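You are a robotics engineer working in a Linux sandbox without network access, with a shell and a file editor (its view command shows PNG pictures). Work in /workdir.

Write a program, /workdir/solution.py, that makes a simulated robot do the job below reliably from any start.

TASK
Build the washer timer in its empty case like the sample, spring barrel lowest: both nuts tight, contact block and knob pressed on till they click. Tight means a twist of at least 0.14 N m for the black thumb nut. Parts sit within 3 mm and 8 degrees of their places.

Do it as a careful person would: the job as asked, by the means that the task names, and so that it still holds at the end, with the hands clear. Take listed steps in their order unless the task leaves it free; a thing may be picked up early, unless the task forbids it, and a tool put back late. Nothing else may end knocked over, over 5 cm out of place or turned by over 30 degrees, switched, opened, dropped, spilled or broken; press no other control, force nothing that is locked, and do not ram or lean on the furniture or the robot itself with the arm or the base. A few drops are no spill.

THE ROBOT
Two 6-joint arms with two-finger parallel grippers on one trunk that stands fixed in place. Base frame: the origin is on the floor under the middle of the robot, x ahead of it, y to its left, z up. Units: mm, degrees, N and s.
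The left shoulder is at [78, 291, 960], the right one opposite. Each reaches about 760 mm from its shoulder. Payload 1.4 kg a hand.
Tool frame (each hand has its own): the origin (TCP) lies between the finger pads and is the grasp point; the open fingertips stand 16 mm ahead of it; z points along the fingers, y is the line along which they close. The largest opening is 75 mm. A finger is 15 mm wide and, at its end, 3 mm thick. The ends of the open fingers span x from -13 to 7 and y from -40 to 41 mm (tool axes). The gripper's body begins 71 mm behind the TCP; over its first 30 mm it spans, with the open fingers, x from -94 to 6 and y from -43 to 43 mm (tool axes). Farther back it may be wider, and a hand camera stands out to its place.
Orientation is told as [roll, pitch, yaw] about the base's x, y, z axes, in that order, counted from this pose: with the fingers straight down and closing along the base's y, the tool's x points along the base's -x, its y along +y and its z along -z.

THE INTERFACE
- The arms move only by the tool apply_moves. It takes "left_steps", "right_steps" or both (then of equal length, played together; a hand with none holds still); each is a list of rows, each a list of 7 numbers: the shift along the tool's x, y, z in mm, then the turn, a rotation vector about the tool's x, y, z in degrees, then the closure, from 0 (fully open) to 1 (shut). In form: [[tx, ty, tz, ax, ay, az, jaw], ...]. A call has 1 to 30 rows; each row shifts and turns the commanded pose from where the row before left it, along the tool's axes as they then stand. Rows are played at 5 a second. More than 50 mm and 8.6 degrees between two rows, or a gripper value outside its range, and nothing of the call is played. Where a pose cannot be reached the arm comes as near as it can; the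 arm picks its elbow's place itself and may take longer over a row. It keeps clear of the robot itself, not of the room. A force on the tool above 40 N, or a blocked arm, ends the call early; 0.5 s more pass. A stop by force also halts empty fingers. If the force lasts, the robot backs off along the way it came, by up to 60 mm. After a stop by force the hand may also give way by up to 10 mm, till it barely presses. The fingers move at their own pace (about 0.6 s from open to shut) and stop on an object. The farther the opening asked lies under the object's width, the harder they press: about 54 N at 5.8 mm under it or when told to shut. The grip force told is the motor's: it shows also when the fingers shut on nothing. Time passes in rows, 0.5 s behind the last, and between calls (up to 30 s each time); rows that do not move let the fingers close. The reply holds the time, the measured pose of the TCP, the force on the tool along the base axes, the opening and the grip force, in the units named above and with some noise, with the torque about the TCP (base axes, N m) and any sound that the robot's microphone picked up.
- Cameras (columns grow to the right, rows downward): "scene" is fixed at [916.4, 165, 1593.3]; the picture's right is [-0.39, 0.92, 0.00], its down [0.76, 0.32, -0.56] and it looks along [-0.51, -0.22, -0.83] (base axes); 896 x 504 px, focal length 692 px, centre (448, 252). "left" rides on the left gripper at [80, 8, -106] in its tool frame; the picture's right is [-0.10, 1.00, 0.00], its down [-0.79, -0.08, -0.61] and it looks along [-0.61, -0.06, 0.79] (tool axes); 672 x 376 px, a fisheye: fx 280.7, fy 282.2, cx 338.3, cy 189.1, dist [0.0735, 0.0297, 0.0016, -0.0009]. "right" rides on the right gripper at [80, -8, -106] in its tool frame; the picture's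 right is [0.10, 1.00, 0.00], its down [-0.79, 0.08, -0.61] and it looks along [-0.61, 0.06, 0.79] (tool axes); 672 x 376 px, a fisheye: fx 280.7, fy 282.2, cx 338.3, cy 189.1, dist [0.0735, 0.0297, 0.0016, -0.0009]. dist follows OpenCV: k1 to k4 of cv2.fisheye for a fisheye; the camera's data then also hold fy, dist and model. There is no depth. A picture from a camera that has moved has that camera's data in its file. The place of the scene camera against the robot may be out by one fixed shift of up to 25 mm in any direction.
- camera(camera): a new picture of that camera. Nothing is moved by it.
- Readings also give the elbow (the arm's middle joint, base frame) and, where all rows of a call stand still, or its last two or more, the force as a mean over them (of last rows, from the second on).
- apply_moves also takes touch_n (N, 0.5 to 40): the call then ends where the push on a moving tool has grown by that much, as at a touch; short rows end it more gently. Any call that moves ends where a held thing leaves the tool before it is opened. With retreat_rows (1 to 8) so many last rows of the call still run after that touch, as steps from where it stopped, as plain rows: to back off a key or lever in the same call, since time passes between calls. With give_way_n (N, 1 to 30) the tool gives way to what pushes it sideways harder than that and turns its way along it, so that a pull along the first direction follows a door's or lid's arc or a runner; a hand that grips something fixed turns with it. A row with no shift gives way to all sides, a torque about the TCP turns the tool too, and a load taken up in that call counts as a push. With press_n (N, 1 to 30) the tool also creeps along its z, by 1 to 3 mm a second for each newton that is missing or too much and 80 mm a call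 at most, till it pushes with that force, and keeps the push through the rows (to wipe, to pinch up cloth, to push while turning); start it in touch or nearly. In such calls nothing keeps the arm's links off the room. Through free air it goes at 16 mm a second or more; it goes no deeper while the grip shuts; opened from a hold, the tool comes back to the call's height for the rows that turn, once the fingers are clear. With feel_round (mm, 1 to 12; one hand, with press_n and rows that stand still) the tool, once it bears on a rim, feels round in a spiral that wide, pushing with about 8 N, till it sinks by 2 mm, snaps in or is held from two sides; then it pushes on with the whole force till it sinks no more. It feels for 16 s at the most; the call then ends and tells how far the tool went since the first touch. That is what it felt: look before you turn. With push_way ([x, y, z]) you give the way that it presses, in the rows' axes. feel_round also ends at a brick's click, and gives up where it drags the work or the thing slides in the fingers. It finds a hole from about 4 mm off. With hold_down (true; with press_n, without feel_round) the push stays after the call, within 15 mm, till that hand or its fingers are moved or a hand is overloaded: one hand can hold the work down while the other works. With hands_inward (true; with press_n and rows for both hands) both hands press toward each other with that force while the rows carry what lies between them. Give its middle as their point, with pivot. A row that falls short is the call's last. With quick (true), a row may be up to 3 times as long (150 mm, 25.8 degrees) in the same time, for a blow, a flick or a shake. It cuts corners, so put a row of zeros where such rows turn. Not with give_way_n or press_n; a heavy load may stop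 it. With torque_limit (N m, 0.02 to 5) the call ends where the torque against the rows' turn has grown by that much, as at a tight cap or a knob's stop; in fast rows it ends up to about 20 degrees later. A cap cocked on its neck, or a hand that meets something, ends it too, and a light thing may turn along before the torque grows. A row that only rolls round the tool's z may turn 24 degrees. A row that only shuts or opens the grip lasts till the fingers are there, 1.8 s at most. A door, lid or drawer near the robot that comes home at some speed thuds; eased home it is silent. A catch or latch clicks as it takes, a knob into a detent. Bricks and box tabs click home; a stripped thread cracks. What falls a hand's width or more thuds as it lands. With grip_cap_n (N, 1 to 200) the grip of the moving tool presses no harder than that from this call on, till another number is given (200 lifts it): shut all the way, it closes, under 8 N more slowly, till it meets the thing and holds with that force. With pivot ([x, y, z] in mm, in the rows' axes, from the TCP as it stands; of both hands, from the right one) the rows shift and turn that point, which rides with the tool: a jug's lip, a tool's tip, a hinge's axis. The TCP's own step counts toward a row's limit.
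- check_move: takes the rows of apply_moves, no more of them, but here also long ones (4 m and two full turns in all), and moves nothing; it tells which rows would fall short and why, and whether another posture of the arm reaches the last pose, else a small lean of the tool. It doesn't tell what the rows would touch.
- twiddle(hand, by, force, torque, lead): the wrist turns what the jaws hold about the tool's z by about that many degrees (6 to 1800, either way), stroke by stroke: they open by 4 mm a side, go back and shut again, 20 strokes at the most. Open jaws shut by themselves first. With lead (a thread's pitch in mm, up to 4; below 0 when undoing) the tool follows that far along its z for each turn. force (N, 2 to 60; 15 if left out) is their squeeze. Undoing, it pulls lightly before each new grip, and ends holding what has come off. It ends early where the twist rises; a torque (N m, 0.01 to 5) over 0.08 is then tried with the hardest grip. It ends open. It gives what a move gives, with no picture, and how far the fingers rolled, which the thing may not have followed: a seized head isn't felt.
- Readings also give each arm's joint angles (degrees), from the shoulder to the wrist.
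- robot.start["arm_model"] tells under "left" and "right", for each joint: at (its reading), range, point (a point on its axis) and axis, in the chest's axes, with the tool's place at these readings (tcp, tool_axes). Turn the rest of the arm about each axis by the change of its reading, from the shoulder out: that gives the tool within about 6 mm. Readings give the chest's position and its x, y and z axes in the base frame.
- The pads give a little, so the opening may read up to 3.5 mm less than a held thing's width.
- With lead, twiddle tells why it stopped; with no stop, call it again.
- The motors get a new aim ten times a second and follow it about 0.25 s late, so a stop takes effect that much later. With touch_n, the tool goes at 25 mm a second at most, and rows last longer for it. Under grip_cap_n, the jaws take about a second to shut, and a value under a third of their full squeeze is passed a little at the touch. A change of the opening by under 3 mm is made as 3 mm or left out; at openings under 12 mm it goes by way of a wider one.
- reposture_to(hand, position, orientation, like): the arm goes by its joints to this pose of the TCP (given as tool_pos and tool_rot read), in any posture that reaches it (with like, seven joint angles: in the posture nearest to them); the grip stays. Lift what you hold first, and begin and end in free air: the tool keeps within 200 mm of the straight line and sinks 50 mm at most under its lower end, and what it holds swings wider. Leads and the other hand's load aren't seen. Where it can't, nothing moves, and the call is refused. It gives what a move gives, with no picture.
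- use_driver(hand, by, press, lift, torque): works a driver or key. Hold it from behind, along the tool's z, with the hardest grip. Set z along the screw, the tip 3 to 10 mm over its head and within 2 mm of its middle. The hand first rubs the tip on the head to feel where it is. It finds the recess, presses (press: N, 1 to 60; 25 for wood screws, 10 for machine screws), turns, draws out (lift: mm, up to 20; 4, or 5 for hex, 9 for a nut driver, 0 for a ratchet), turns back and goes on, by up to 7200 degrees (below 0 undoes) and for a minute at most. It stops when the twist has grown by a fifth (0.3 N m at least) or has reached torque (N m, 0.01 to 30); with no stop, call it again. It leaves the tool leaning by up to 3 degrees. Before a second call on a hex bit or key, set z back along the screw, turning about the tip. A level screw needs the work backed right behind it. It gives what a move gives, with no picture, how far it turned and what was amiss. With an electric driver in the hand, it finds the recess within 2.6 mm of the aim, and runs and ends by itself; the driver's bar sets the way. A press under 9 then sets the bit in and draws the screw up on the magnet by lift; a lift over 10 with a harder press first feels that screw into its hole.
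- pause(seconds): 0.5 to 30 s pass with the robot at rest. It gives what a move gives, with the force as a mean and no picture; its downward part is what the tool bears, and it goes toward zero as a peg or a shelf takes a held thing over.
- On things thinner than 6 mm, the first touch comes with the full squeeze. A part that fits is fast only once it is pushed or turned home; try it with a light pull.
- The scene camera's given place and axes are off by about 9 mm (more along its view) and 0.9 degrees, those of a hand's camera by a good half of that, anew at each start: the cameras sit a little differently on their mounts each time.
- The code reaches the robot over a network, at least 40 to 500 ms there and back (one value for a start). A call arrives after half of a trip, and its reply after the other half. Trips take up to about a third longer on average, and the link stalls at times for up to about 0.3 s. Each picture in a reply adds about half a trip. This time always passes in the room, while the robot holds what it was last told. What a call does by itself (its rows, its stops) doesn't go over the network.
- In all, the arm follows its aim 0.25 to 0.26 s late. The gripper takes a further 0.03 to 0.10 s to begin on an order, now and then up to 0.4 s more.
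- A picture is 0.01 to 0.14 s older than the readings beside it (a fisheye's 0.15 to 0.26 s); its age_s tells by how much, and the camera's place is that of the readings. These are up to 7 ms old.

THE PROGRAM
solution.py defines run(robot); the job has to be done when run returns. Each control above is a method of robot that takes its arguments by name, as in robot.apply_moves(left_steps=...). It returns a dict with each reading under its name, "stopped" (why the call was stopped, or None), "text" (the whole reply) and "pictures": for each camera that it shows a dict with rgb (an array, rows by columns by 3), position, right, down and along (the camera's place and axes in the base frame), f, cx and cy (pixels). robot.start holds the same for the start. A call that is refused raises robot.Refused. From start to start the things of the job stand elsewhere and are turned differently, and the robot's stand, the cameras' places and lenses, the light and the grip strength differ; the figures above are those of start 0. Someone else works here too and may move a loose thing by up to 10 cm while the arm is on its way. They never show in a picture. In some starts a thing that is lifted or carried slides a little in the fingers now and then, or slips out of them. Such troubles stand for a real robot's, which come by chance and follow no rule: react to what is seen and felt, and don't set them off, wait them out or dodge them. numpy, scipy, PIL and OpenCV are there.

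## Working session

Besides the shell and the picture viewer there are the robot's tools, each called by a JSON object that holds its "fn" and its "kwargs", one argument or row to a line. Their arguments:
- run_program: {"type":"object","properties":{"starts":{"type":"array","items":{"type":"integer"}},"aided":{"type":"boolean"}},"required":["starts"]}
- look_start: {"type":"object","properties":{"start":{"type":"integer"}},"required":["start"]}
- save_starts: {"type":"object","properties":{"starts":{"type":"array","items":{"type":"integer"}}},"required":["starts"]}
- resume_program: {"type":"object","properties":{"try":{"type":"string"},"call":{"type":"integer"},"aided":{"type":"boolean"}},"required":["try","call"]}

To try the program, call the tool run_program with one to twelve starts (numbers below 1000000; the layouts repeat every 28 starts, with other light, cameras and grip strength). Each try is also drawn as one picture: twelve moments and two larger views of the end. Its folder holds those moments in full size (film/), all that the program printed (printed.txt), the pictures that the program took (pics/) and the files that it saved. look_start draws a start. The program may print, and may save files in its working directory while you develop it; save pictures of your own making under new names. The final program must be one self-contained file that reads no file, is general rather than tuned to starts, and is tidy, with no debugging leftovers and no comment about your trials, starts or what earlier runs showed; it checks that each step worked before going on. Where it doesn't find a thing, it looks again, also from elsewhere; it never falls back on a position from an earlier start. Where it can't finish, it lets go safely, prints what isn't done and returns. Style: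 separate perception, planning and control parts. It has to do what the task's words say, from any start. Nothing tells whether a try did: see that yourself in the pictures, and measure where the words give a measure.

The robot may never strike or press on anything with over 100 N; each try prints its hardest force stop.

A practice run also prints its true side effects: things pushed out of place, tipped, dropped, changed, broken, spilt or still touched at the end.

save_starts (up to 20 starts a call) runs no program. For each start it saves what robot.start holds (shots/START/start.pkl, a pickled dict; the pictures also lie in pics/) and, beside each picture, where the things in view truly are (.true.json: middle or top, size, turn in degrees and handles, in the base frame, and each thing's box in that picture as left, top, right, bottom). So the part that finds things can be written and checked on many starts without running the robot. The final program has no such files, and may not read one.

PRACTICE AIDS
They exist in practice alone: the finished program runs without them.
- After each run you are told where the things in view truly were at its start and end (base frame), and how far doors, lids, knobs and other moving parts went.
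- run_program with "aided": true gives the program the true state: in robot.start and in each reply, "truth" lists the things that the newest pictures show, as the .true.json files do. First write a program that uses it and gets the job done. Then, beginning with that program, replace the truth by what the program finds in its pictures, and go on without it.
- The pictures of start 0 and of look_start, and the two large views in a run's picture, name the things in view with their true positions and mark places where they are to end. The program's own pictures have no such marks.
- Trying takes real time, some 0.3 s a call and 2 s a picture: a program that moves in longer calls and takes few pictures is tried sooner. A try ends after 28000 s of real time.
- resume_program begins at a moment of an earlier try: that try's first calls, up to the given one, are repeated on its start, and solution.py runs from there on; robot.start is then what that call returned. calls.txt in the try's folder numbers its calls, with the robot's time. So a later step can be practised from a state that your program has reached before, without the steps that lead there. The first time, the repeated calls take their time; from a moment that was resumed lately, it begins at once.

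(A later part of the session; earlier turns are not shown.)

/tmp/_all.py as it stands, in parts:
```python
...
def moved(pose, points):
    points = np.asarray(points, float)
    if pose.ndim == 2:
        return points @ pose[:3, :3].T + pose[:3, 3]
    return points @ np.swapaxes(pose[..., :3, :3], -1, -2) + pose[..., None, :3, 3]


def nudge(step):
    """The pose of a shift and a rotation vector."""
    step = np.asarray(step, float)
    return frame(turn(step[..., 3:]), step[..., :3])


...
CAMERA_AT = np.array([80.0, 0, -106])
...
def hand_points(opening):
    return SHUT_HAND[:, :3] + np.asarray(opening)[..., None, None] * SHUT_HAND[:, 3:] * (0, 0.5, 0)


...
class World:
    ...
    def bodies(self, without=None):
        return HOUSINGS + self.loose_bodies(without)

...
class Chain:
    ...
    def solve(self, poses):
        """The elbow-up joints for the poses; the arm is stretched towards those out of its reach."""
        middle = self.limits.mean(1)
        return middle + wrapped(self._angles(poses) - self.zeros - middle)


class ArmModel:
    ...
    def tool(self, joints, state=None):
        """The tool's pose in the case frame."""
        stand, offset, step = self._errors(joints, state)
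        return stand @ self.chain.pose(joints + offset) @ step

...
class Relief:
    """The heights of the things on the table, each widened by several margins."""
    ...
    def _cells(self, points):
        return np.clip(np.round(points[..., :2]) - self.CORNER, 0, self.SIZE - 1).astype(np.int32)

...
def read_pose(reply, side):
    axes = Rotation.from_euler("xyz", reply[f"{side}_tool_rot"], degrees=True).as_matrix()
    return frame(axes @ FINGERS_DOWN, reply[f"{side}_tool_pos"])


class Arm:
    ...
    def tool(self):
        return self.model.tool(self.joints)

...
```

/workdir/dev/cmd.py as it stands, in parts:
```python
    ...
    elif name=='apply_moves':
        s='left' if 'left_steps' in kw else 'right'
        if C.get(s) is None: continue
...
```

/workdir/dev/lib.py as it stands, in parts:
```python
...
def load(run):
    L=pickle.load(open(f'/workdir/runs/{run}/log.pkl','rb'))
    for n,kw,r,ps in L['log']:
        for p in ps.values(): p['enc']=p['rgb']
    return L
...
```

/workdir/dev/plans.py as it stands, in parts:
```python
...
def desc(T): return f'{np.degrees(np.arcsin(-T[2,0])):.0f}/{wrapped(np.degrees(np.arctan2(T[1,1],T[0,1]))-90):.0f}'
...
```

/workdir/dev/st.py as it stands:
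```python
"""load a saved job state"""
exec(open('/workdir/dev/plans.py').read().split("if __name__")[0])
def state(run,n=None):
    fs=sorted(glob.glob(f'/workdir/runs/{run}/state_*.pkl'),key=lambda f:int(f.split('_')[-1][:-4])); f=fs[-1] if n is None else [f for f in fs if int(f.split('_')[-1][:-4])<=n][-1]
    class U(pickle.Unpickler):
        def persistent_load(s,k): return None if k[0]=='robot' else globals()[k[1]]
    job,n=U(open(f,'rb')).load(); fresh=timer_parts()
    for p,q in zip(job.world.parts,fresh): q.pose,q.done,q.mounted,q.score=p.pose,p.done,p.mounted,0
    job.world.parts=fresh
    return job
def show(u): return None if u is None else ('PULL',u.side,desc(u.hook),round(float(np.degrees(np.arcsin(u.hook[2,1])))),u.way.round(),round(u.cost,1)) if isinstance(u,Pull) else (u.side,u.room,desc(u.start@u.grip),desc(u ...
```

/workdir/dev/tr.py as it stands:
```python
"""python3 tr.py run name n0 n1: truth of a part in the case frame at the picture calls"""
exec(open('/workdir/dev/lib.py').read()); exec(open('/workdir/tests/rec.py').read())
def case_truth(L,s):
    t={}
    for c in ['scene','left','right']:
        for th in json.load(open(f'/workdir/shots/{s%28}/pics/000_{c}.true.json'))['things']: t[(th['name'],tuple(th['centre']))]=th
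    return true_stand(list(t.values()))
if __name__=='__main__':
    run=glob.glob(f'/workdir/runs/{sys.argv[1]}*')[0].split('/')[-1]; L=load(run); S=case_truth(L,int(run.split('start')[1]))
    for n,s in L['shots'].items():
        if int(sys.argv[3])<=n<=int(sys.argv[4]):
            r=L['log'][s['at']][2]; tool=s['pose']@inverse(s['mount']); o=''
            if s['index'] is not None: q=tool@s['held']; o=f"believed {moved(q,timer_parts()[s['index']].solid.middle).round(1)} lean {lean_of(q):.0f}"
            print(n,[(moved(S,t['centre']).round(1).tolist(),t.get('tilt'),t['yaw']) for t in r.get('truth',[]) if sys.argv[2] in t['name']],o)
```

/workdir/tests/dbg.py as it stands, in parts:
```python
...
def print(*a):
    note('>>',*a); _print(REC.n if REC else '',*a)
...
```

View /workdir/runs/040_start201/film.png

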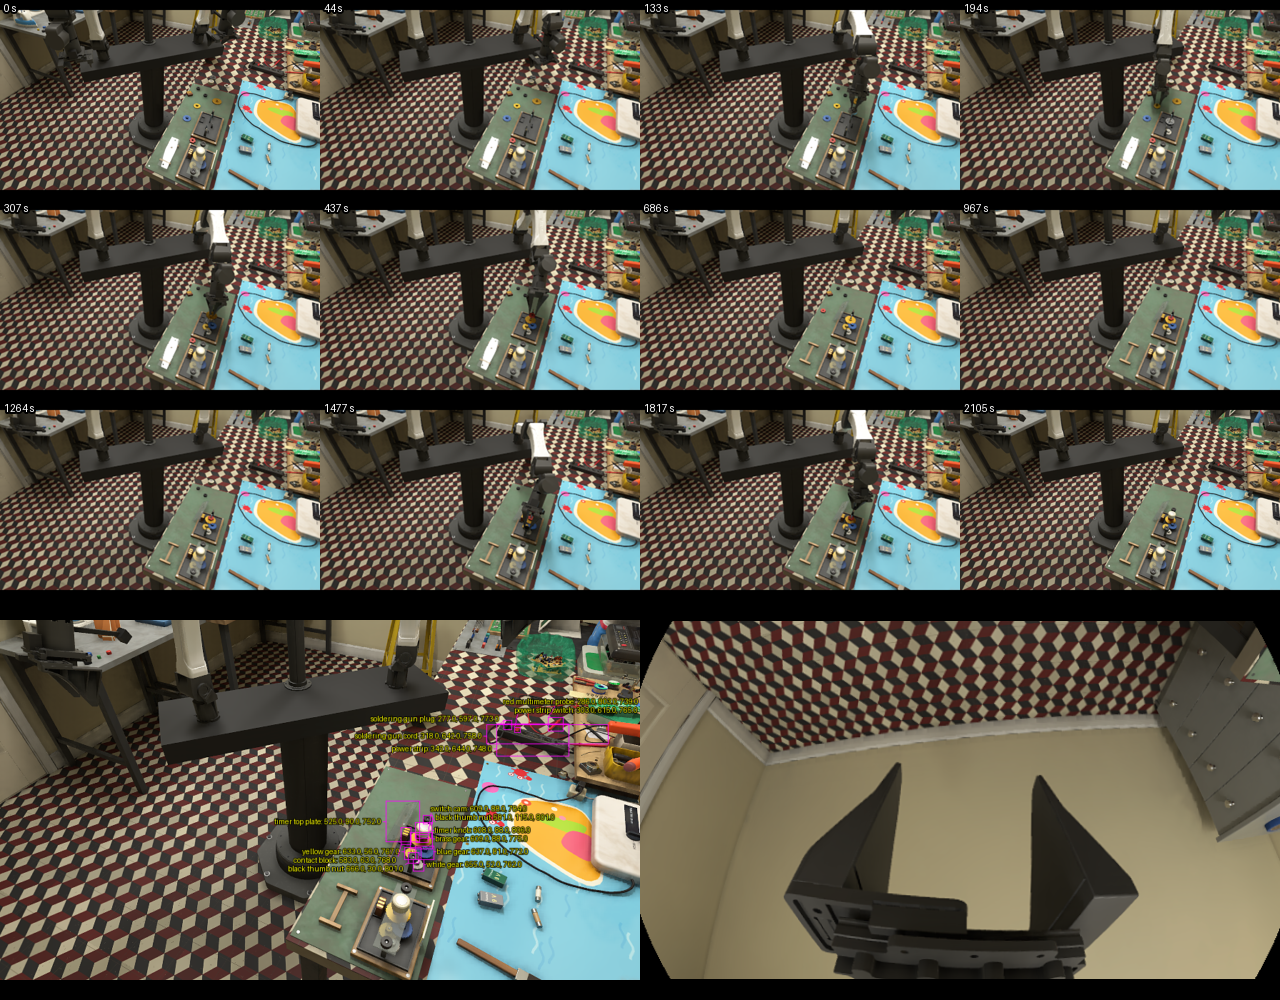

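```bash
cd /workdir && for r in runs/02[679]_* runs/03[349]_* runs/040_*; do awk -v r=${r#runs/} '/ == /{m=$0} /  shut /{s=$1} /  stroke /{m=""} /strokes/{m=""} /left the tool/{ if(m!="") {split($0,a,"stopped in "); print r, s, $1, substr(a[2],1,7), substr(m,index(m,"==")+3,110)} }' $r/notes.txt; done; echo; for r in runs/02[679]_* runs/03[349]_* runs/040_*; do grep -h "== top plate" $r/notes.txt; done | awk '{print $5, $10, $14}' | sed 's,/-*[0-9]*,,g' | sort | uniq -c | sort -k2,2 -k3n
```

```text
026_start66 127|262 129|268 row 9 ( brass gear right 3 [-48.0 167.0 0.0] 20/-10 [0.0 22.0 31.8] 20/-20 12.0
027_start69 152|305 154|308 row 6 ( switch cam left 4 [-19.0 96.0 0.0] 25/-80 [0.0 22.0 41.7] 25/-60 12.0
027_start83 133|294 134|295 row 5 ( brass gear left 4 [-17.0 345.0 -3.0] 20/10 [0.0 22.0 31.8] 20/-70 12.0
027_start83 276|618 277|620 row 5 ( top plate right 8 [-106.1 -193.7 10.0] 20/-75 [0.0 180.0 0.0] 20/-35 12.0
027_start89 44|124 46|130 row 13  spring barrel left 4 [-75.0 387.0 -3.0] 25/20 [0.0 22.0 15.0] 25/-70 12.0
027_start89 278|594 279|596 row 5 ( top plate left 5 [-10.0 130.0 0.0] 30/-10 [0.0 0.0 52.7] 30/-90 12.0
033_start117 317|664 318|666 row 5 ( top plate left 5 [-8.1 132.7 0.0] 30/-10 [0.0 0.0 52.7] 30/-90 12.0
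033_start117 353|767 355|771 row 6 ( top plate left 6 [-4.0 134.0 0.0] 40/-9 [0.0 0.0 52.7] 40/-90 12.0
033_start117 353|767 385|860 row 1 ( top plate left 8 [-3.0 112.0 10.0] 20/-12 [0.0 0.0 52.7] 20/-90 12.0
033_start117 415|949 416|951 row 8 ( top plate left 10 [1.0 108.0 0.0] 20/-6 [0.0 0.0 52.7] 20/-90 12.0
033_start138 37|111 39|116 row 11  spring barrel right 4 [-102.0 147.0 0.0] -10/60 [0.0 22.0 15.0] -10/-60 12.0
034_start146 133|294 135|299 row 7 ( brass gear left 4 [45.0 204.0 0.0] 25/-60 [0.0 22.0 31.8] 25/-70 12.0
039_start193 139|318 141|324 row 14  brass gear left 3 [18.0 174.0 0.0] 10/-70 [0.0 22.0 31.8] 10/-70 12.0
040_start196 479|987 480|989 row 7 ( thumb nut right 4 [-56.0 -103.0 0.0] 30/-70 [0.0 60.0 56.7] 30/-20 12.0
040_start201 309|580 311|586 row 16  top plate right 20 [-107.1 -193.7 10.0] 48/-75 [-20.0 230.0 0.0] 48/-15 12.0
040_start209 239|611 241|616 row 6 ( top plate right 8 [-107.1 -194.7 10.0] 30/-75 [0.0 240.0 0.0] 30/5 12.0

      1 left 5 5
      1 left 10 10
      4 left 15 15
      6 left 20 20
      9 left 25 25
     21 left 30 30
      2 left 35 35
      8 left 40 40
      3 left 43 43
      2 left 45 45
      2 right 5 5
     28 right 10 10
      5 right 15 15
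      7 right 20 20
      5 right 25 25
     12 right 30 30
      3 right 35 35
      3 right 40 40
      5 right 43 43
      5 right 48 48
```

```bash
cd /workdir/dev && cat show.py | cut -c1-240; python tr.py 040_start201 "top plate" 300 436 | awk '{k=$0; sub(/^[0-9]+/,"",k)} k!=p {print} {p=k}' | cut -c1-150;  python tr.py 040_start209 "top plate" 230 270 | awk '{k=$0; sub(/^[0-9]+/,"",k)} k!=p {print} {p=k}'| cut -c1-150; grep "  cam " ../runs/040_start209/notes.txt | awk -F'|' '$1>241 && $1<265' | cut -c1-60
```

```text
"""python3 show.py run n1 n2 ... [--part k] [--half 70] [--scale 4]: overlay of the models on the logged pictures"""
exec(open('/workdir/dev/lib.py').read())
import argparse
ap=argparse.ArgumentParser(); ap.add_argument('run'); ap.add_argument('n',type=int,nargs='+'); ap.add_argument('--part',type=int,default=None)
ap.add_argument('--half',type=int,default=70); ap.add_argument('--scale',type=float,default=3); ap.add_argument('--cols',type=int,default=3); ap.add_argument('--full',action='store_true'); ap.add_argument('--plain',action='store_true')
a=ap.parse_args()
run=glob.glob(f'/workdir/runs/{a.run}*')[0].split('/')[-1]
L=load(run); P=timer_parts(); ims=[]
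for n in a.n:
    s=L['shots'][n]; name,kw,r,ps=L['log'][s['at']]
    pic=picture_of(list(ps.values())[0]); pic.pose=s['pose']
    tool=pic.pose@inverse(s['mount'])
    poses=list(s['parts'])
    if s['index'] is not None: poses[s['index']]=tool@s['held']
    k=a.part if a.part is not None else s['index']
    bodies=FURNITURE+[(p.solid,q) for p,q in zip(P,poses) if q is not None]
    c=pic.pixels(moved(poses[k],P[k].solid.middle)) if k is not None else pic.pixels(moved(tool,FINGERTIP))
    box=None if a.full else (c[0]-a.half,c[1]-a.half,c[0]+a.half,c[1]+a.half)
    pic.hide_hand(s['mount'],s['opening'])
    im=draw(pic,[],a.scale,box)
    if not a.plain:
        o=outline_of(pic,(CASE,BENCH),HERE,bodies); im=draw(pic,pic.pixels(o.points),a.scale,box,im,(0,255,255))
        for p,q in zip(P,poses):
            if q is not None:
                o=outline_of(pic,[p.solid],q,HOUSINGS+bodies,tops_only=True)
                if len(o.points): im=draw(pic,pic.pixels(moved(q,o.points)),a.scale,box,im,(255,0,0))
    ims.append(label(im,n))
sheet(ims,a.cols)
300 [([-106.8, -199.6, 12.0], 0, -49.0)] 
307 [([-106.8, -201.1, 12.0], 0, -49.0)] 
317 [([-56.6, 83.9, 14.0], 40, -49.0)] 
333 [([-56.6, 83.9, 14.0], 40, -49.0)] believed [-142.1   50.1   38.5] lean 0
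342 [([-56.6, 83.9, 14.0], 40, -49.0)] 
351 [([-56.6, 83.9, 14.0], 40, -49.0)] believed [-1.1 24.2 94.2] lean 0
353 [([-56.6, 83.9, 14.0], 40, -49.0)] believed [-0.1 22.9 72.5] lean 0
359 [([-56.6, 83.9, 14.0], 40, -49.0)] 
373 [([-56.6, 83.9, 14.0], 40, -49.0)] believed [-35.9  22.8  69.8] lean 1
375 [([-56.6, 83.9, 14.0], 40, -49.0)] believed [-35.9  26.   35.6] lean 1
380 [([-56.6, 83.9, 14.0], 40, -49.0)] believed [-35.2  24.7  41. ] lean 0
385 [([-56.6, 83.9, 14.0], 40, -49.0)] believed [-35.3  24.5  36.8] lean 0
390 [([-56.6, 83.9, 14.0], 40, -49.0)] believed [-33.9  22.   36.8] lean 0
395 [([-56.6, 83.9, 14.0], 40, -49.0)] believed [-33.6  23.9  36.4] lean 1
400 [([-56.6, 83.9, 14.0], 40, -49.0)] believed [-35.9  24.   35.7] lean 1
405 [([-56.6, 83.9, 14.0], 40, -49.0)] believed [-35.   23.8  39.8] lean 0
415 [([-57.3, 83.2, 14.0], 40, -49.0)] 
232 [([-105.4, -194.0, 12.0], 0, -45.0)] 
249 [([-63.7, -145.2, 9.0], 22, -42.0)] 
249|638      cam 0.69/788 s1 [0.4 -0.5 -0.7]
251|642      cam 0.62/548 s0 [0.1 -0.2 0.1]
253|647      cam 0.75/200 s0 [0.3 -0.1 0.3]
255|651      cam rejected 0.00/0 s0 [0.0 0.0 0.0]
257|657      cam 0.73/867 s1 [0.4 -0.1 -0.5]
261|674      cam 0.72/920 s3 [1.5 -0.5 -0.5]
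263|677      cam 0.73/842 s2 [0.6 -0.2 0.2]
```

```bash
cd /workdir && cat src/20_tracking.py
```

```text
# ======================================================================================
# Perception: pictures and the fitting of models to their edges
# ======================================================================================

class Picture:
    """A camera picture with its lens."""

    def __init__(self, data):
        self.image = data["rgb"].astype(np.float32) / 255
        self.linear = self.image ** 2.2
        self.focal = np.array([data["f"], data.get("fy", data["f"])])
        self.centre = np.array([data["cx"], data["cy"]]) - 0.5
        self.fisheye = data["dist"] if data.get("model") == "fisheye" else None
        axes = Rotation.from_matrix(np.array([data["right"], data["down"], data["along"]]).T)
        self.told = frame(axes.as_matrix(), data["position"])
        self.hidden = np.zeros(self.image.shape[:2], np.uint8)
        self.pose = None        # in the case frame
        self.fit = None         # of that pose, if the picture shows the case

    def _bend(self, angle):
        return angle * np.polyval([*self.fisheye[::-1], 1], angle * angle)

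    def project(self, points):
        """Pixels of points in the camera's frame."""
        if self.fisheye is None:
            return points[..., :2] / np.maximum(points[..., 2:], 1e-3) * self.focal + self.centre
        off_axis = np.maximum(length(points[..., :2]), 1e-9)
        bent = self._bend(np.minimum(np.arctan2(off_axis, points[..., 2]), 1.5))
        return points[..., :2] * (bent / off_axis)[..., None] * self.focal + self.centre

    def pixels(self, points):
        """Pixels of points in the case frame."""
        return self.project(moved(inverse(self.pose), points))

    def rays(self, pixels):
        flat = (pixels - self.centre) / self.focal
        if self.fisheye is None:
            return unit(np.concatenate([flat, np.ones_like(flat[..., :1])], -1))
        angles = np.linspace(0, 1.5, 1501)
        angle = np.interp(length(flat), self._bend(angles), angles)[..., None]
        return np.concatenate([unit(flat) * np.sin(angle), np.cos(angle)], -1)

    def shows(self, pixels, border=4):
        """Which pixels lie in the picture and are not hidden by the hand."""
        rows, columns = self.hidden.shape
        u, v = np.round(pixels[..., 0]).astype(int), np.round(pixels[..., 1]).astype(int)
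        inside = (u >= border) & (u < columns - border) & (v >= border) & (v < rows - border)
        return inside & (self.hidden[np.where(inside, v, 0), np.where(inside, u, 0)] == 0)

    def hide(self, points, margin=3):
        """Marks the outline of points in the camera's frame as hidden."""
        hull = cv2.convexHull(np.round(self.project(points)).astype(np.int32))
        cv2.fillConvexPoly(self.hidden, hull, 1)
        cv2.polylines(self.hidden, [hull], True, 1, 2 * margin)

    def hide_hand(self, mount, opening):
        """Marks the fingers and the gripper's body as hidden; mount is the camera in the tool frame."""
        to_camera = inverse(mount)
        for side in (-1, 1):
            rim, edge = finger_lines(opening, side)
            root = [(-75, side * opening / 2, -62), (FINGER_BACK, side * (opening / 2 + 25), -58)]
            self.hide(moved(to_camera, np.vstack([rim, edge[:7]])))
            self.hide(moved(to_camera, np.vstack([rim[5:], edge[6:], root])))
        wide = max(50, opening / 2 + 26)
        body = [(x, y, z) for x in (-94, 9) for y in np.linspace(-wide, wide, 7) for z in (-53, -110)]
        self.hide(moved(to_camera, body))


def sample(image, pixels):
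    pixels = pixels.astype(np.float32)
    return cv2.remap(image, pixels[..., 0], pixels[..., 1], cv2.INTER_CUBIC, borderMode=cv2.BORDER_REPLICATE)


@dataclass
class Outline:
    """Edge points that a picture should show."""
    points: np.ndarray      # in the frame of the tracked thing
    normals: np.ndarray     # in the picture
    contrast: np.ndarray    # change of colour along the normal; NaN where it is not known
    stuff: np.ndarray       # behind and ahead of the edge


def outline_of(picture, solids, pose, others=(), width=2.0, tops_only=False):
    """The visible, clean edges of solids that stand at pose among the other bodies."""
    to_camera = inverse(picture.pose) @ pose
    eye = picture.pose[:3, 3]
    bodies = [(solid, pose) for solid in solids] + list(others)
    edges = [solid.edges(inverse(to_camera)[:3, 3]) for solid in solids]
    points, tangents = (np.vstack(column) for column in zip(*edges))
    seen = moved(to_camera, points)
    pixels = picture.project(seen)
    along = (picture.project(seen + 0.1 * tangents @ to_camera[:3, :3].T) - pixels) * 10
    k = np.flatnonzero(picture.shows(pixels) & (seen[:, 2] > 10) & (length(along) > 0.25))
    sight = moved(pose, points[k]) - eye
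    k = k[cast(bodies, eye, unit(sight))[0] > length(sight) - 0.3]
    normals = unit(along[k])[:, ::-1] * (-1, 1)
    probes = pixels[k, None] + np.array([-width, -0.25, 0.25, width])[:, None] * normals[:, None]
    _, stuff, top = cast(bodies, eye, picture.rays(probes).reshape(-1, 3) @ picture.pose[:3, :3].T)
    stuff, top = stuff.reshape(-1, 4), top.reshape(-1, 4)
    look = 2 * stuff + top
    clean = (look[:, 1] != look[:, 2]) & (look[:, 0] == look[:, 1]) & (look[:, 2] == look[:, 3])
    if tops_only:
        clean &= (np.isin(stuff[:, 1:3], solids[0].stuff) & top[:, 1:3]).any(1)
    colour = PALETTE[stuff[:, 1:3]] * np.where(top[:, 1:3], 1, 0.5)[..., None]
    mat_rim = (np.sort(stuff[:, 1:3]) == (0, STUFFS.index("mat"))).all(1)
    colour[mat_rim] = np.sign(stuff[mat_rim, 1:3, None]) * (-1, 2, -1)      # whatever lies beyond is less green
    return Outline(points[k][clean], normals[clean], (colour[:, 1] - colour[:, 0])[clean], stuff[clean, 1:3])


def find_edges(image, pixels, normals, contrast, reach):
    """Offset along the normal and strength of the likeliest edge near each pixel of a linear image."""
    offsets = np.arange(-reach - 2, reach + 2.01, 0.5)
    line = pixels[:, None] + offsets[:, None] * normals[:, None]
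    across = (normals[:, ::-1] * (-1, 1))[:, None]
    profile = sum(sample(image, line + side * across) for side in (-1, 0, 1)) / 3
    slope = (profile[:, 4:] - profile[:, :-4]) * 0.45 / (np.abs(profile).mean((1, 2), keepdims=True) + 0.01) ** 0.55
    offsets = offsets[2:-2]
    known = np.isfinite(contrast[:, 0])
    expected = np.where(known[:, None], contrast, 1)
    expected = unit(expected - 0.7 * expected.mean(1, keepdims=True))
    strength = np.where(known[:, None], np.einsum("nkc,nc->nk", slope, expected), length(slope))
    inner = strength[:, 1:-1]
    peak = (inner >= strength[:, :-2]) & (inner > strength[:, 2:]) & (inner > 0)
    rank = np.where(peak, np.sqrt(np.abs(inner)) * np.exp(-0.5 * (offsets[1:-1] / reach) ** 2), 0)
    best, each = rank.argmax(1) + 1, np.arange(len(rank))
    before, at, after = (strength[each, best + k] for k in (-1, 0, 1))
    fine = 0.25 * np.clip((before - after) / np.minimum(before - 2 * at + after, -1e-9), -1, 1)
    return offsets[best] + fine, np.where(rank.max(1) > 0, at, 0)


@dataclass
class Fit:
    """The result of fitting a model to a picture."""
    pose: np.ndarray
    information: np.ndarray = field(default_factory=lambda: np.zeros((6, 6)))
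    support: float = 0.0    # share of the expected edge points that were found
    count: int = 0          # number of the expected edge points


EDGE_NOISE = 0.8    # px; neighbouring edge points share their errors


def fit_edges(image, lens, start, doubt, outline_at, reaches, clear=0.08, slack=0.0):
    """Moves a pose (thing to camera) until its outline lies on the image's edges.

    doubt is the covariance of the start as a step in the thing's own frame; outline_at gives the
    Outline for a pose; reaches are the search widths in pixels, round by round. clear is the strength
    of a clear edge; slack tells by how many pixels the true outline may differ from the model's.
    """
    prior = np.linalg.inv(doubt)
    total, fit = np.zeros(6), Fit(start)
    for reach in np.add(reaches, 1.5 * slack):
        pose = start @ nudge(total)
        outline = outline_at(pose)
        if len(outline.points) < 8:
            return Fit(start)
        pixels = lens.project(moved(pose, outline.points))
        offset, strength = find_edges(image, pixels, outline.normals, outline.contrast, reach)
        probes = pose @ nudge(np.eye(6) * 1e-3)
        slopes = np.einsum("kni,ni->nk", lens.project(moved(probes, outline.points)) - pixels, outline.normals) * 1e3
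        trust = np.clip(strength / clear, 0, 1) ** 2
        step = np.zeros(6)
        for scale in np.geomspace(reach, max(0.4, reach / 5, 1.5 * slack), 8):
            weight = trust / (1 + ((offset - slopes @ step) / scale) ** 2) ** 2 / max(EDGE_NOISE, scale / 2) ** 2
            information = slopes.T @ (slopes * weight[:, None])
            step = np.linalg.solve(information + prior, slopes.T @ (weight * offset) - prior @ total)
        total = step_of(nudge(total) @ nudge(step))
        support = np.mean(trust * (np.abs(offset - slopes @ step) < 0.7 + slack))
        fit = Fit(start @ nudge(total), information, support, len(offset))
    return fit


def fit_part(picture, part, pose, doubt, others, reaches, lifted=False):
    """Fits the pose of a part to a picture whose own pose is known.

    Its teeth are blurred away; the foot of a rippled rim that is not lifted is lost in its shadow.
    """
    def outline_at(to_camera):
        return outline_of(picture, [part.solid], picture.pose @ to_camera, others, tops_only=part.ripple and not lifted)

    start = inverse(picture.pose) @ pose
    scale = picture.focal[0] / length(start[:3, 3])
    blur = 0.35 * part.teeth * scale
    image = cv2.GaussianBlur(picture.linear, (0, 0), blur) if blur > 0.5 else picture.linear
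    fit = fit_edges(image, picture, start, doubt, outline_at, reaches, 0.08 / np.hypot(1, blur), part.ripple * scale)
    fit.pose = picture.pose @ fit.pose
    return fit


def fit_held(picture, part, tool, held, others):
    """Fits a part between the fingers, where it may have slid down; held is its last pose in the tool frame."""
    def fit_from(rise, doubt, reaches):
        return fit_part(picture, part, raised(tool @ held, rise), to_part @ doubt @ to_part.T, others, reaches, True)

    to_part = adjoint(inverse(held) @ frame(origin=FINGERTIP))
    fit = fit_from(0, spread((0.7, 0.3, 0.5), (0.3, 0.5, 0.3)), (3, 2, 1.5))
    if fit.support > 0.8:
        return fit
    loose = spread((1, 0.3, 1), (0.3, 2, 0.3)) + along_own_axes(tool, spread((0, 0, 2), 0))
    slid = max((fit_from(rise, loose, (5, 3, 2, 1.5)) for rise in range(3, -13, -3)), key=lambda fit: fit.support)
    note(f"     steady {fit.support:.2f} slid {slid.support:.2f}")  #DBG
    return slid if slid.support > (1.15 if part.round else 1.25) * fit.support + 0.05 else fit


def adjoint(pose):
    """Turns a small step in the frame at pose into the same motion in the outer frame."""
    axes, (x, y, z) = pose[:3, :3], pose[:3, 3]
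    lever = np.radians(np.array([[0, -z, y], [z, 0, -x], [-y, x, 0]]))
    return np.block([[axes, lever @ axes], [np.zeros((3, 3)), axes]])


def spread(shift, angle):
    """The covariance of a step from its standard deviations."""
    return np.diag(np.r_[np.broadcast_to(shift, 3), np.broadcast_to(angle, 3)].astype(float) ** 2)


def along_own_axes(pose, doubt):
    """The covariance of a step along the outer axes, told along the axes of a pose."""
    back = np.kron(np.eye(2), pose[:3, :3].T)
    return back @ doubt @ back.T


def fit_camera(picture, doubt, others=(), reaches=(6, 3, 2, 1.5)):
    """Fits the pose of a picture to the case, the sample and the mat."""
    guess = picture.pose
    to_case = adjoint(guess)

    def outline_at(to_camera):
        picture.pose = inverse(to_camera)
        return outline_of(picture, (CASE, BENCH), np.eye(4), others)

    fit = fit_edges(picture.linear, picture, inverse(guess), to_case @ doubt @ to_case.T, outline_at, reaches)
    picture.pose = guess
    pose = inverse(fit.pose)
    to_case = adjoint(pose)
    return Fit(pose, to_case.T @ fit.information @ to_case, fit.support, fit.count)


def fit_mount(pictures, told_mount):
    """Where a hand's camera truly sits in the tool frame, from pictures with the fingers open."""
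    lens, image = pictures[0], np.mean([p.linear for p in pictures], 0)
    points, tangents, outward = [], [], []
    for side in (-1, 1):
        for line, out in zip(finger_lines(FULL_OPENING, side), (-side, side)):
            for share in (0.17, 0.5, 0.83):
                points.append(line[:-1] + share * np.diff(line, axis=0))
                tangents.append(unit(np.diff(line, axis=0)))
                outward.append(np.tile((0, out, 0), (len(line) - 1, 1)))
    points, tangents, outward = np.vstack(points), np.vstack(tangents), np.vstack(outward)

    def outline_at(pose):
        pixels = lens.project(moved(pose, points))
        normals = unit(lens.project(moved(pose, points + 0.1 * tangents)) - pixels)[:, ::-1] * (-1, 1)
        normals *= np.sign(np.sum(normals * (lens.project(moved(pose, points + outward)) - pixels), 1))[:, None]
        return Outline(points, normals, np.ones((len(points), 3)), None)

    start = inverse(told_mount)
    normals = outline_at(start).normals
    bright = cv2.GaussianBlur(np.log(image.max(2) + 0.02), (0, 0), 1.5)
    grid = np.arange(-15, 15.1, 1.5)
    starts = start @ frame(origin=np.stack(np.meshgrid(grid, grid, grid), -1).reshape(-1, 3))
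    pixels = lens.project(moved(starts, points))
    rise = sample(bright, pixels + 2 * normals) - sample(bright, pixels - 2 * normals)
    start = starts[np.minimum(rise, 1).sum(1).argmax()]
    fit = fit_edges(image, lens, start, spread(5, 0.4), outline_at, (4, 3, 2, 1.5))
    fit.pose = inverse(fit.pose)
    return fit
```

```bash
cd /workdir/dev && python tr.py 040_start210 "thumb nut" 254 330 | cut -c1-170; sed -n '275,280p' ../runs/040_start210/calls.txt | cut -c1-250; python show.py 040_start210 258 279 288 297 306 316 --full --plain --scale 0.8 --cols 3; grep "  cam " ../runs/040_start210/notes.txt | awk -F'|' '$1>275 && $1<345' | cut -c1-60
```

```text
258 [([-87.7, 253.6, 6.0], 0, -43.0), ([72.1, -74.5, 6.0], 0, -129.0)] 
261 [([-87.7, 253.6, 6.0], 0, -43.0), ([72.1, -74.5, 6.0], 0, -129.0)] 
265 [([-87.7, 253.6, 6.0], 0, -43.0), ([72.1, -74.5, 6.0], 0, -129.0)] 
268 [([-87.7, 253.6, 6.0], 0, -43.0), ([72.1, -74.5, 6.0], 0, -129.0)] 
273 [([-87.7, 253.6, 6.0], 0, -43.0), ([72.1, -74.5, 6.0], 0, -129.0)] 
281 [([-87.7, 253.6, 6.0], 0, -43.0), ([71.4, -83.7, 49.0], 7, -129.0)] believed [ 72.2 -76.   44.4] lean 1
288 [([-87.7, 253.6, 6.0], 0, -43.0), ([72.1, -81.6, 6.0], 0, -130.0)] 
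290 [([-87.7, 253.6, 6.0], 0, -43.0), ([72.1, -81.6, 6.0], 0, -130.0)] 
292 [([-87.7, 253.6, 6.0], 0, -43.0), ([72.1, -81.6, 6.0], 0, -130.0)] 
294 [([-87.7, 253.6, 6.0], 0, -43.0), ([72.1, -81.6, 6.0], 0, -132.0)] 
297 [([-87.7, 253.6, 6.0], 0, -43.0), ([72.1, -81.6, 6.0], 0, -132.0)] 
300 [([-87.7, 253.6, 6.0], 0, -43.0), ([78.5, -80.9, 6.0], 46, -151.0)] 
306 [([-87.7, 253.6, 6.0], 0, -43.0), ([78.5, -80.9, 6.0], 46, -151.0)] 
308 [([-87.7, 253.6, 6.0], 0, -43.0), ([78.5, -80.9, 6.0], 46, -151.0)] 
310 [([-87.7, 253.6, 6.0], 0, -43.0), ([78.5, -80.9, 6.0], 46, -151.0)] 
312 [([-87.7, 253.6, 6.0], 0, -43.0), ([78.5, -80.9, 6.0], 46, -151.0)] 
314 [([-87.7, 253.6, 6.0], 0, -43.0), ([78.5, -80.9, 6.0], 46, -151.0)] 
316 [([-87.7, 253.6, 6.0], 0, -43.0), ([78.5, -80.9, 6.0], 46, -151.0)] 
320 [([-87.7, 253.6, 6.0], 0, -43.0), ([78.5, -80.9, 6.0], 46, -151.0)] 
322 [([-87.7, 253.6, 6.0], 0, -43.0), ([78.5, -80.9, 6.0], 46, -151.0)] 
326 [([-87.7, 253.6, 6.0], 0, -43.0), ([78.5, -80.9, 6.0], 46, -151.0)] 
328 [([-87.7, 253.6, 6.0], 0, -43.0), ([78.5, -80.9, 6.0], 46, -151.0)] 
330 [([-87.7, 253.6, 6.0], 0, -43.0), ([78.5, -80.9, 6.0], 46, -151.0)] 
275 599.8 s apply_moves
276 601.7 s apply_moves
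277 605.7 s apply_moves
278 606.8 s reposture_to
279 608.4 s apply_moves
280 612.5 s apply_moves
281|612      cam 0.46/508 s7 [-0.6 0.1 -0.4]
288|626      cam 0.73/713 s1 [-0.4 -0.5 0.7]
290|632      cam 0.63/618 s6 [-1.4 1.7 0.0]
292|636      cam 0.53/504 s31 [0.9 -0.7 -1.0]
294|638      cam 0.51/310 s12 [-1.0 -0.1 1.2]
297|643      cam 0.40/280 s8 [-1.3 0.7 -0.3]
299|647      cam surprised 0.07/284 s186
300|647      cam 0.42/261 s23 [-0.0 -0.2 1.1]
306|658      cam 0.76/796 s0 [-0.3 -0.1 0.4]
308|662      cam 0.68/891 s1 [0.5 0.1 0.3]
310|666      cam 0.68/489 s1 [0.2 -0.5 -0.1]
312|670      cam 0.74/182 s1 [0.3 0.3 0.0]
314|673      cam rejected 0.32/10 s0 [0.0 0.0 0.0]
316|679      cam 0.68/827 s1 [0.0 0.1 -1.0]
320|694      cam 0.80/919 s1 [0.5 0.5 -0.7]
322|697      cam 0.82/1032 s8 [-0.9 -0.2 -0.2]
326|735      cam 0.65/860 s1 [-0.3 -0.5 -0.6]
328|739      cam 0.72/909 s1 [-0.1 0.5 -0.4]
330|743      cam 0.50/310 s4 [0.2 -0.7 0.9]
332|747      cam 0.55/84 s0 [0.2 0.3 0.1]
334|750      cam rejected 0.33/54 s0 [0.0 0.0 0.0]
336|756      cam 0.70/880 s1 [-0.2 -0.1 -0.5]
340|771      cam 0.79/967 s1 [0.5 0.1 0.2]
342|774      cam 0.79/798 s2 [-0.4 0.4 -0.0]Traceback (most recent call last):
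  File "/workdir/dev/show.py", line 10, in <module>
    s=L['shots'][n]; name,kw,r,ps=L['log'][s['at']]
      ~~~~~~~~~~^^^
KeyError: 279
```

```bash
cd /workdir/dev && python show.py 040_start210 258 281 297 306 316 326 --full --plain --scale 0.8 --cols 3; cat > t4.py <<'E'
exec(open('/workdir/dev/lib.py').read())
L=load('040_start210')
for i,(name,kw,r,ps) in enumerate(L['log']):
    if 273<=i<=279: print(i,name,len(kw.get('left_steps',[])),r.get('text','')[:600].replace('\n',' | '))
E
python t4.py
```

```text
273 apply_moves 1 time_s: 598.2 | left_tool_pos: [694.2, 114.9, 749.9] | left_tool_rot: [-1.5, -51.5, -52.6] | left_force: [0.2, 1.0, 2.5] | left_mean force: [-0.08, 1.29, 2.95] | left_wrist_torque: [-0.03, 0.08, -0.03] | left_width: 19.0 | left_grasp_force: 11.8 | left_joint angles: [9.9, 88.1, 0.0, 21.7, 28.4, 56.7, -30.4] | left_elbow: [340.0, 251.0, 969.0] | right_tool_pos: [219.8, -531.8, 1039.5] | right_tool_rot: [0.0, -19.9, -55.5] | right_force: [1.0, -1.5, 0.0] | right_mean force: [0.46, -0.9, 0.57] | right_wrist_torque: [-0.02, 0.0, 0.03] | right_width: 75.0 | right_grasp_force: 0.1 | right_joint angles: [-55.4, -5.3, 0.0, 95.8, 69.6,
274 apply_moves 1 time_s: 599.8 | left_tool_pos: [694.3, 114.6, 749.9] | left_tool_rot: [-1.5, -51.5, -52.7] | left_force: [-0.3, 0.8, 2.3] | left_mean force: [-0.1, 0.96, 2.41] | left_wrist_torque: [-0.01, 0.04, -0.01] | left_width: 18.4 | left_grasp_force: 57.8 | left_joint angles: [10.0, 88.1, 0.0, 21.6, 28.4, 56.6, -30.4] | left_elbow: [340.0, 251.0, 969.0] | right_tool_pos: [219.8, -531.8, 1039.5] | right_tool_rot: [0.0, -19.8, -55.5] | right_force: [1.0, -0.1, 1.2] | right_mean force: [0.64, -0.84, 0.73] | right_wrist_torque: [-0.02, 0.0, 0.02] | right_width: 75.0 | right_grasp_force: 0.1 | right_joint angles: [-55.4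, -5.3, 0.0, 95.8, 69.
275 apply_moves 5 time_s: 601.7 | left_tool_pos: [702.5, 112.5, 793.8] | left_tool_rot: [1.1, -53.3, -54.8] | left_force: [-1.1, -0.6, -1.9] | left_wrist_torque: [0.01, -0.06, -0.07] | left_width: 18.4 | left_grasp_force: 58.1 | left_joint angles: [10.0, 85.5, 0.0, 18.1, 32.1, 56.6, -30.3] | left_elbow: [338.9, 250.8, 980.8] | right_tool_pos: [219.7, -531.8, 1039.5] | right_tool_rot: [0.0, -19.8, -55.5] | right_force: [0.1, -0.2, 0.0] | right_wrist_torque: [0.0, -0.01, 0.04] | right_width: 75.0 | right_grasp_force: 0.1 | right_joint angles: [-55.4, -5.3, 0.0, 95.8, 69.6, 90.0, 0.1] | right_elbow: [58.0, -295.8, 1223.1] | left joints allow a tur
276 apply_moves 23 time_s: 605.7 | left_tool_pos: [633.2, 49.8, 827.3] | left_tool_rot: [17.0, -60.5, -47.3] | left_force: [-3.0, 1.3, 1.0] | left_wrist_torque: [-0.05, 0.08, 0.0] | left_width: 18.4 | left_grasp_force: 57.5 | left_joint angles: [23.3, 51.7, 0.0, 87.1, -20.7, 85.9, -11.6] | left_elbow: [269.1, 209.9, 1123.9] | right_tool_pos: [220.0, -531.5, 1039.3] | right_tool_rot: [0.1, -19.8, -55.4] | right_force: [0.7, -0.3, -0.8] | right_wrist_torque: [0.01, 0.03, -0.03] | right_width: 75.0 | right_grasp_force: 0.1 | right_joint angles: [-55.4, -5.3, 0.0, 95.8, 69.6, 89.9, 0.0] | right_elbow: [58.0, -297.1, 1223.1] | left joints allow a tur
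277 reposture_to 0 time_s: 606.8 | left_tool_pos: [634.6, 50.8, 827.3] | left_tool_rot: [17.5, -60.6, -47.6] | left_force: [-1.5, 0.5, 0.3] | left_wrist_torque: [-0.03, -0.06, -0.01] | left_width: 18.4 | left_grasp_force: 57.6 | left_joint angles: [23.2, 51.9, 0.0, 86.9, -20.8, 86.0, -11.7] | left_elbow: [269.0, 210.0, 1122.9] | right_tool_pos: [219.9, -531.6, 1039.3] | right_tool_rot: [0.1, -19.8, -55.4] | right_force: [0.0, 0.7, 0.8] | right_wrist_torque: [0.01, 0.01, 0.03] | right_width: 75.0 | right_grasp_force: 0.0 | right_joint angles: [-55.4, -5.3, 0.0, 95.8, 69.6, 89.9, 0.0] | right_elbow: [58.0, -297.1, 1223.1] | chest position: [-0.0, 
278 apply_moves 4 time_s: 608.4 | left_tool_pos: [634.0, 46.9, 838.9] | left_tool_rot: [17.1, -60.9, -47.7] | left_force: [-0.8, 1.0, -1.9] | left_wrist_torque: [0.02, -0.06, -0.01] | left_width: 18.4 | left_grasp_force: 57.5 | left_joint angles: [23.5, 50.6, 0.0, 86.5, -19.3, 85.8, -11.5] | left_elbow: [265.0, 211.0, 1128.0] | right_tool_pos: [219.9, -531.6, 1039.3] | right_tool_rot: [0.1, -19.8, -55.4] | right_force: [0.6, -0.4, 0.5] | right_wrist_torque: [-0.03, 0.0, -0.01] | right_width: 75.0 | right_grasp_force: 0.1 | right_joint angles: [-55.4, -5.3, 0.0, 95.8, 69.6, 89.9, 0.0] | right_elbow: [58.0, -297.1, 1223.1] | left joints allow a t
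279 apply_moves 16 time_s: 612.5 | left_tool_pos: [698.2, 114.7, 792.0] | left_tool_rot: [-0.1, -52.9, -52.1] | left_force: [-3.1, 0.3, 0.6] | left_mean force: [-3.58, 0.08, 0.87] | left_wrist_torque: [-0.01, -0.03, 0.07] | left_width: 18.4 | left_grasp_force: 57.5 | left_joint angles: [10.0, 79.6, 0.0, 30.4, 25.6, 57.6, -28.6] | left_elbow: [335.0, 250.8, 1008.1] | right_tool_pos: [219.9, -531.6, 1039.3] | right_tool_rot: [0.1, -19.8, -55.4] | right_force: [0.5, 1.5, 0.2] | right_mean force: [0.06, 0.04, -0.03] | right_wrist_torque: [-0.01, 0.02, 0.01] | right_width: 75.0 | right_grasp_force: 0.0 | right_joint angles: [-55.4, -5.3, 0.0, 95.9, 6
```

View /workdir/v/a.png

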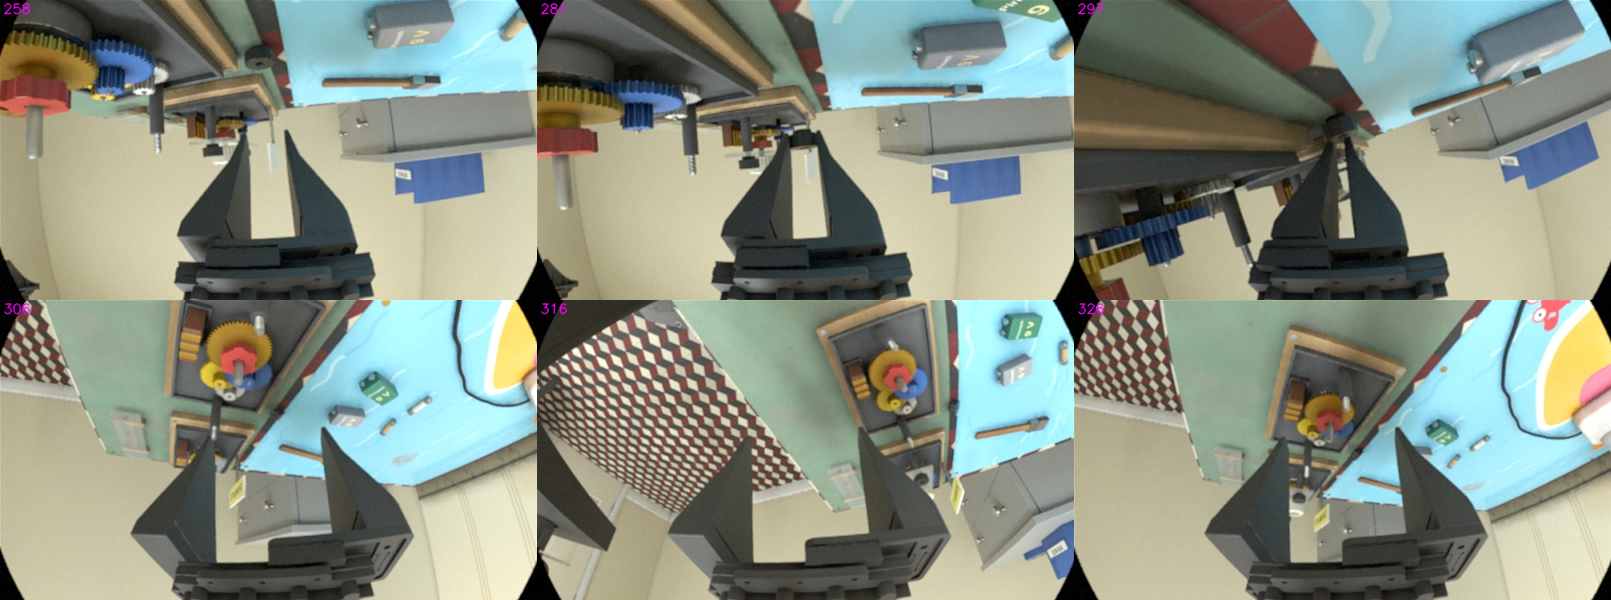

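```bash
cd /workdir/dev && cat > t4.py <<'E'
exec(open('/workdir/dev/st.py').read())
L=load('040_start210'); job=state('040_start210',260); W=job.world; arm=job.hands['left'].arm
name,kw,r,ps=L['log'][276]; rows=np.array(kw['left_steps'])[:,:6]
P=read_pose(L['log'][275][2],'left'); W.parts[9].pose=None; W.parts[8].pose=None
rel=Relief(W.bodies()); hp=hand_points(19.)
print(r['text'][-500:])
for k,row in enumerate(rows):
    P=P@nudge(row); j=arm.chain.solve(P); T=arm.model.tool(j); pts=moved(T,hp)
    c=rel._cells(pts); d=rel.layers[c[:,1],c[:,0]]-pts[:,2:]; i=d[:,3].argmax()
    print(k+1,j.round(),T[:3,3].round(),desc(T),d.max(0).round(),hp[i].round(),pts[i].round(), 'cam',moved(T,CAMERA_AT).round())
print('stop',arm.model.tool(arm.chain.solve(read_pose(r,'left')))[:3,3])
E
python t4.py
```

```text
right_width: 75.0
right_grasp_force: 0.1
right_joint angles: [-55.4, -5.3, 0.0, 95.8, 69.6, 89.9, 0.0]
right_elbow: [58.0, -297.1, 1223.1]
left joints allow a turn about the tool's z of: [100.0, -130.0]
chest position: [-0.0, -0.2, 960.1]
chest axes: [[1.0, 0.0, 0.0], [0.0, 1.0, 0.0], [0.0, 0.0, 1.0]]
stops so far: 1, the hardest at 42 N
stopped in row 16 (left hand): the force on the tool passed its limit at 42 N (the readings are from after the stop); the commanded pose is now the measured one
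1 [ 10.  85.  19.  30.  57. -29.] [ 79. -80.  54.] 54/-96 [-48. -48. -48. -37. -16.] [  3. -14.   5.] [ 64. -81.  49.] cam [92. 52. 51.]
2 [ 10.  85.  20.  30.  57. -29.] [ 78. -81.  54.] 54/-95 [-48. -48. -44. -34. -16.] [  6. -14.   5.] [ 64. -79.  46.] cam [90. 52. 51.]
3 [ 11.  84.  22.  29.  58. -29.] [ 74. -82.  54.] 54/-95 [-46. -39. -33. -32. -16.] [  6. -14.   8.] [ 61. -84.  44.] cam [86. 50. 52.]
4 [ 11.  83.  25.  27.  59. -28.] [ 69. -85.  53.] 54/-95 [-33. -33. -26. -22. -10.] [ 96. -16. -98.] [64. 52. 34.] cam [79. 47. 52.]
5 [ 12.  80.  29.  24.  60. -26.] [ 62. -90.  62.] 54/-94 [-28. -26. -26. -22. -18.] [ 96. -16. -98.] [55. 47. 42.] cam [71. 43. 60.]
6 [ 13.  76.  34.  21.  62. -25.] [ 54. -95.  76.] 55/-93 [-33. -31. -30. -30. -16.] [ 96.  -8. -90.] [53. 34. 50.] cam [60. 37. 72.]
7 [ 15.  71.  40.  18.  64. -23.] [  43. -101.   98.] 56/-91 [-47. -47. -47. -39. -16.] [ 88. -16. -90.] [31. 23. 74.] cam [47. 31. 91.]
8 [ 16.  67.  47.  14.  66. -21.] [  29. -103.  103.] 56/-90 [-30. -28. -20. -13.  -5.] [ 90. -20. -96.] [10. 27. 81.] cam [29. 30. 95.]
9 [ 18.  64.  54.  10.  69. -19.] [  12. -101.  102.] 56/-88 [-8. -5. -5. -4. -4.] [ 97.   0. -89.] [10. 27. 71.] cam [ 9. 31. 95.]
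10 [ 20.  60.  62.   6.  71. -16.] [ -6. -98. 102.] 56/-87 [-15.  -8.  -8.  -5.  -3.] [ 96.   8. -90.] [-5. 31. 73.] cam [-14.  35.  95.]
11 [ 22.  57.  69.   1.  74. -14.] [-25. -91. 101.] 56/-85 [-25. -25. -25. -25. -11.] [ 97.   0. -89.] [-36.  36.  70.] cam [-37.  41.  94.]
12 [ 23.  54.  77.  -3.  77. -11.] [-46. -79.  85.] 55/-83 [-42. -40. -39. -23. -13.] [ 80.  11. -85.] [-48.  36.  69.] cam [-61.  53.  81.]
13 [25. 52. 84. -8. 79. -9.] [-66. -65.  69.] 53/-82 [-44. -43. -36. -36. -31.] [ 6. 10. 14.] [-55. -70.  56.] cam [-85.  67.  68.]
14 [ 27.  50.  91. -12.  82.  -7.] [-84. -48.  54.] 52/-80 [-52. -52. -52. -42. -20.] [ 10.  48. -68.] [-47.  20.  88.] cam [-107.   83.   56.]
15 [ 29.  48.  98. -15.  84.  -5.] [-100.  -32.   50.] 52/-79 [-48. -48. -48. -48. -16.] [ 97.   0. -89.] [-126.   95.   28.] cam [-126.   98.   52.]
16 [ 30.  45. 104. -19.  86.  -3.] [-113.  -18.   50.] 52/-77 [-48. -48. -48. -48. -16.] [ 97.   0. -89.] [-142.  108.   28.] cam [-142.  111.   52.]
17 [ 31.  42. 109. -22.  88.  -1.] [-124.   -5.   51.] 52/-76 [-48. -48. -48. -48. -16.] [ 97.   0. -89.] [-155.  121.   28.] cam [-156.  124.   52.]
18 [ 32.  41. 113. -24.  89.  -0.] [-133.    6.   51.] 53/-75 [-48. -48. -48. -48. -16.] [ 97.   0. -89.] [-166.  131.   28.] cam [-166.  135.   51.]
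19 [ 33.  39. 116. -26.  90.   1.] [-139.   15.   51.] 53/-75 [-48. -48. -48. -48. -16.] [ 97.   0. -89.] [-173.  139.   28.] cam [-174.  143.   51.]
20 [ 33.  38. 117. -27.  91.   1.] [-142.   20.   51.] 53/-74 [-47. -47. -47. -47. -15.] [ 97.   0. -89.] [-178.  144.   27.] cam [-178.  148.   51.]
21 [ 33.  38. 118. -27.  91.   2.] [-143.   22.   51.] 53/-74 [-47. -47. -47. -47. -15.] [ 97.   0. -89.] [-179.  146.   27.] cam [-180.  150.   51.]
22 [ 33.  38. 118. -27.  91.   2.] [-143.   22.   51.] 53/-74 [-47. -47. -47. -47. -15.] [ 97.   0. -89.] [-179.  146.   27.] cam [-180.  150.   51.]
23 [ 33.  38. 118. -27.  91.   2.] [-143.   22.   51.] 53/-74 [-47. -47. -47. -47. -15.] [ 97.   0. -89.] [-179.  146.   27.] cam [-180.  150.   51.]
stop [-16.74 -72.97  95.16]
```

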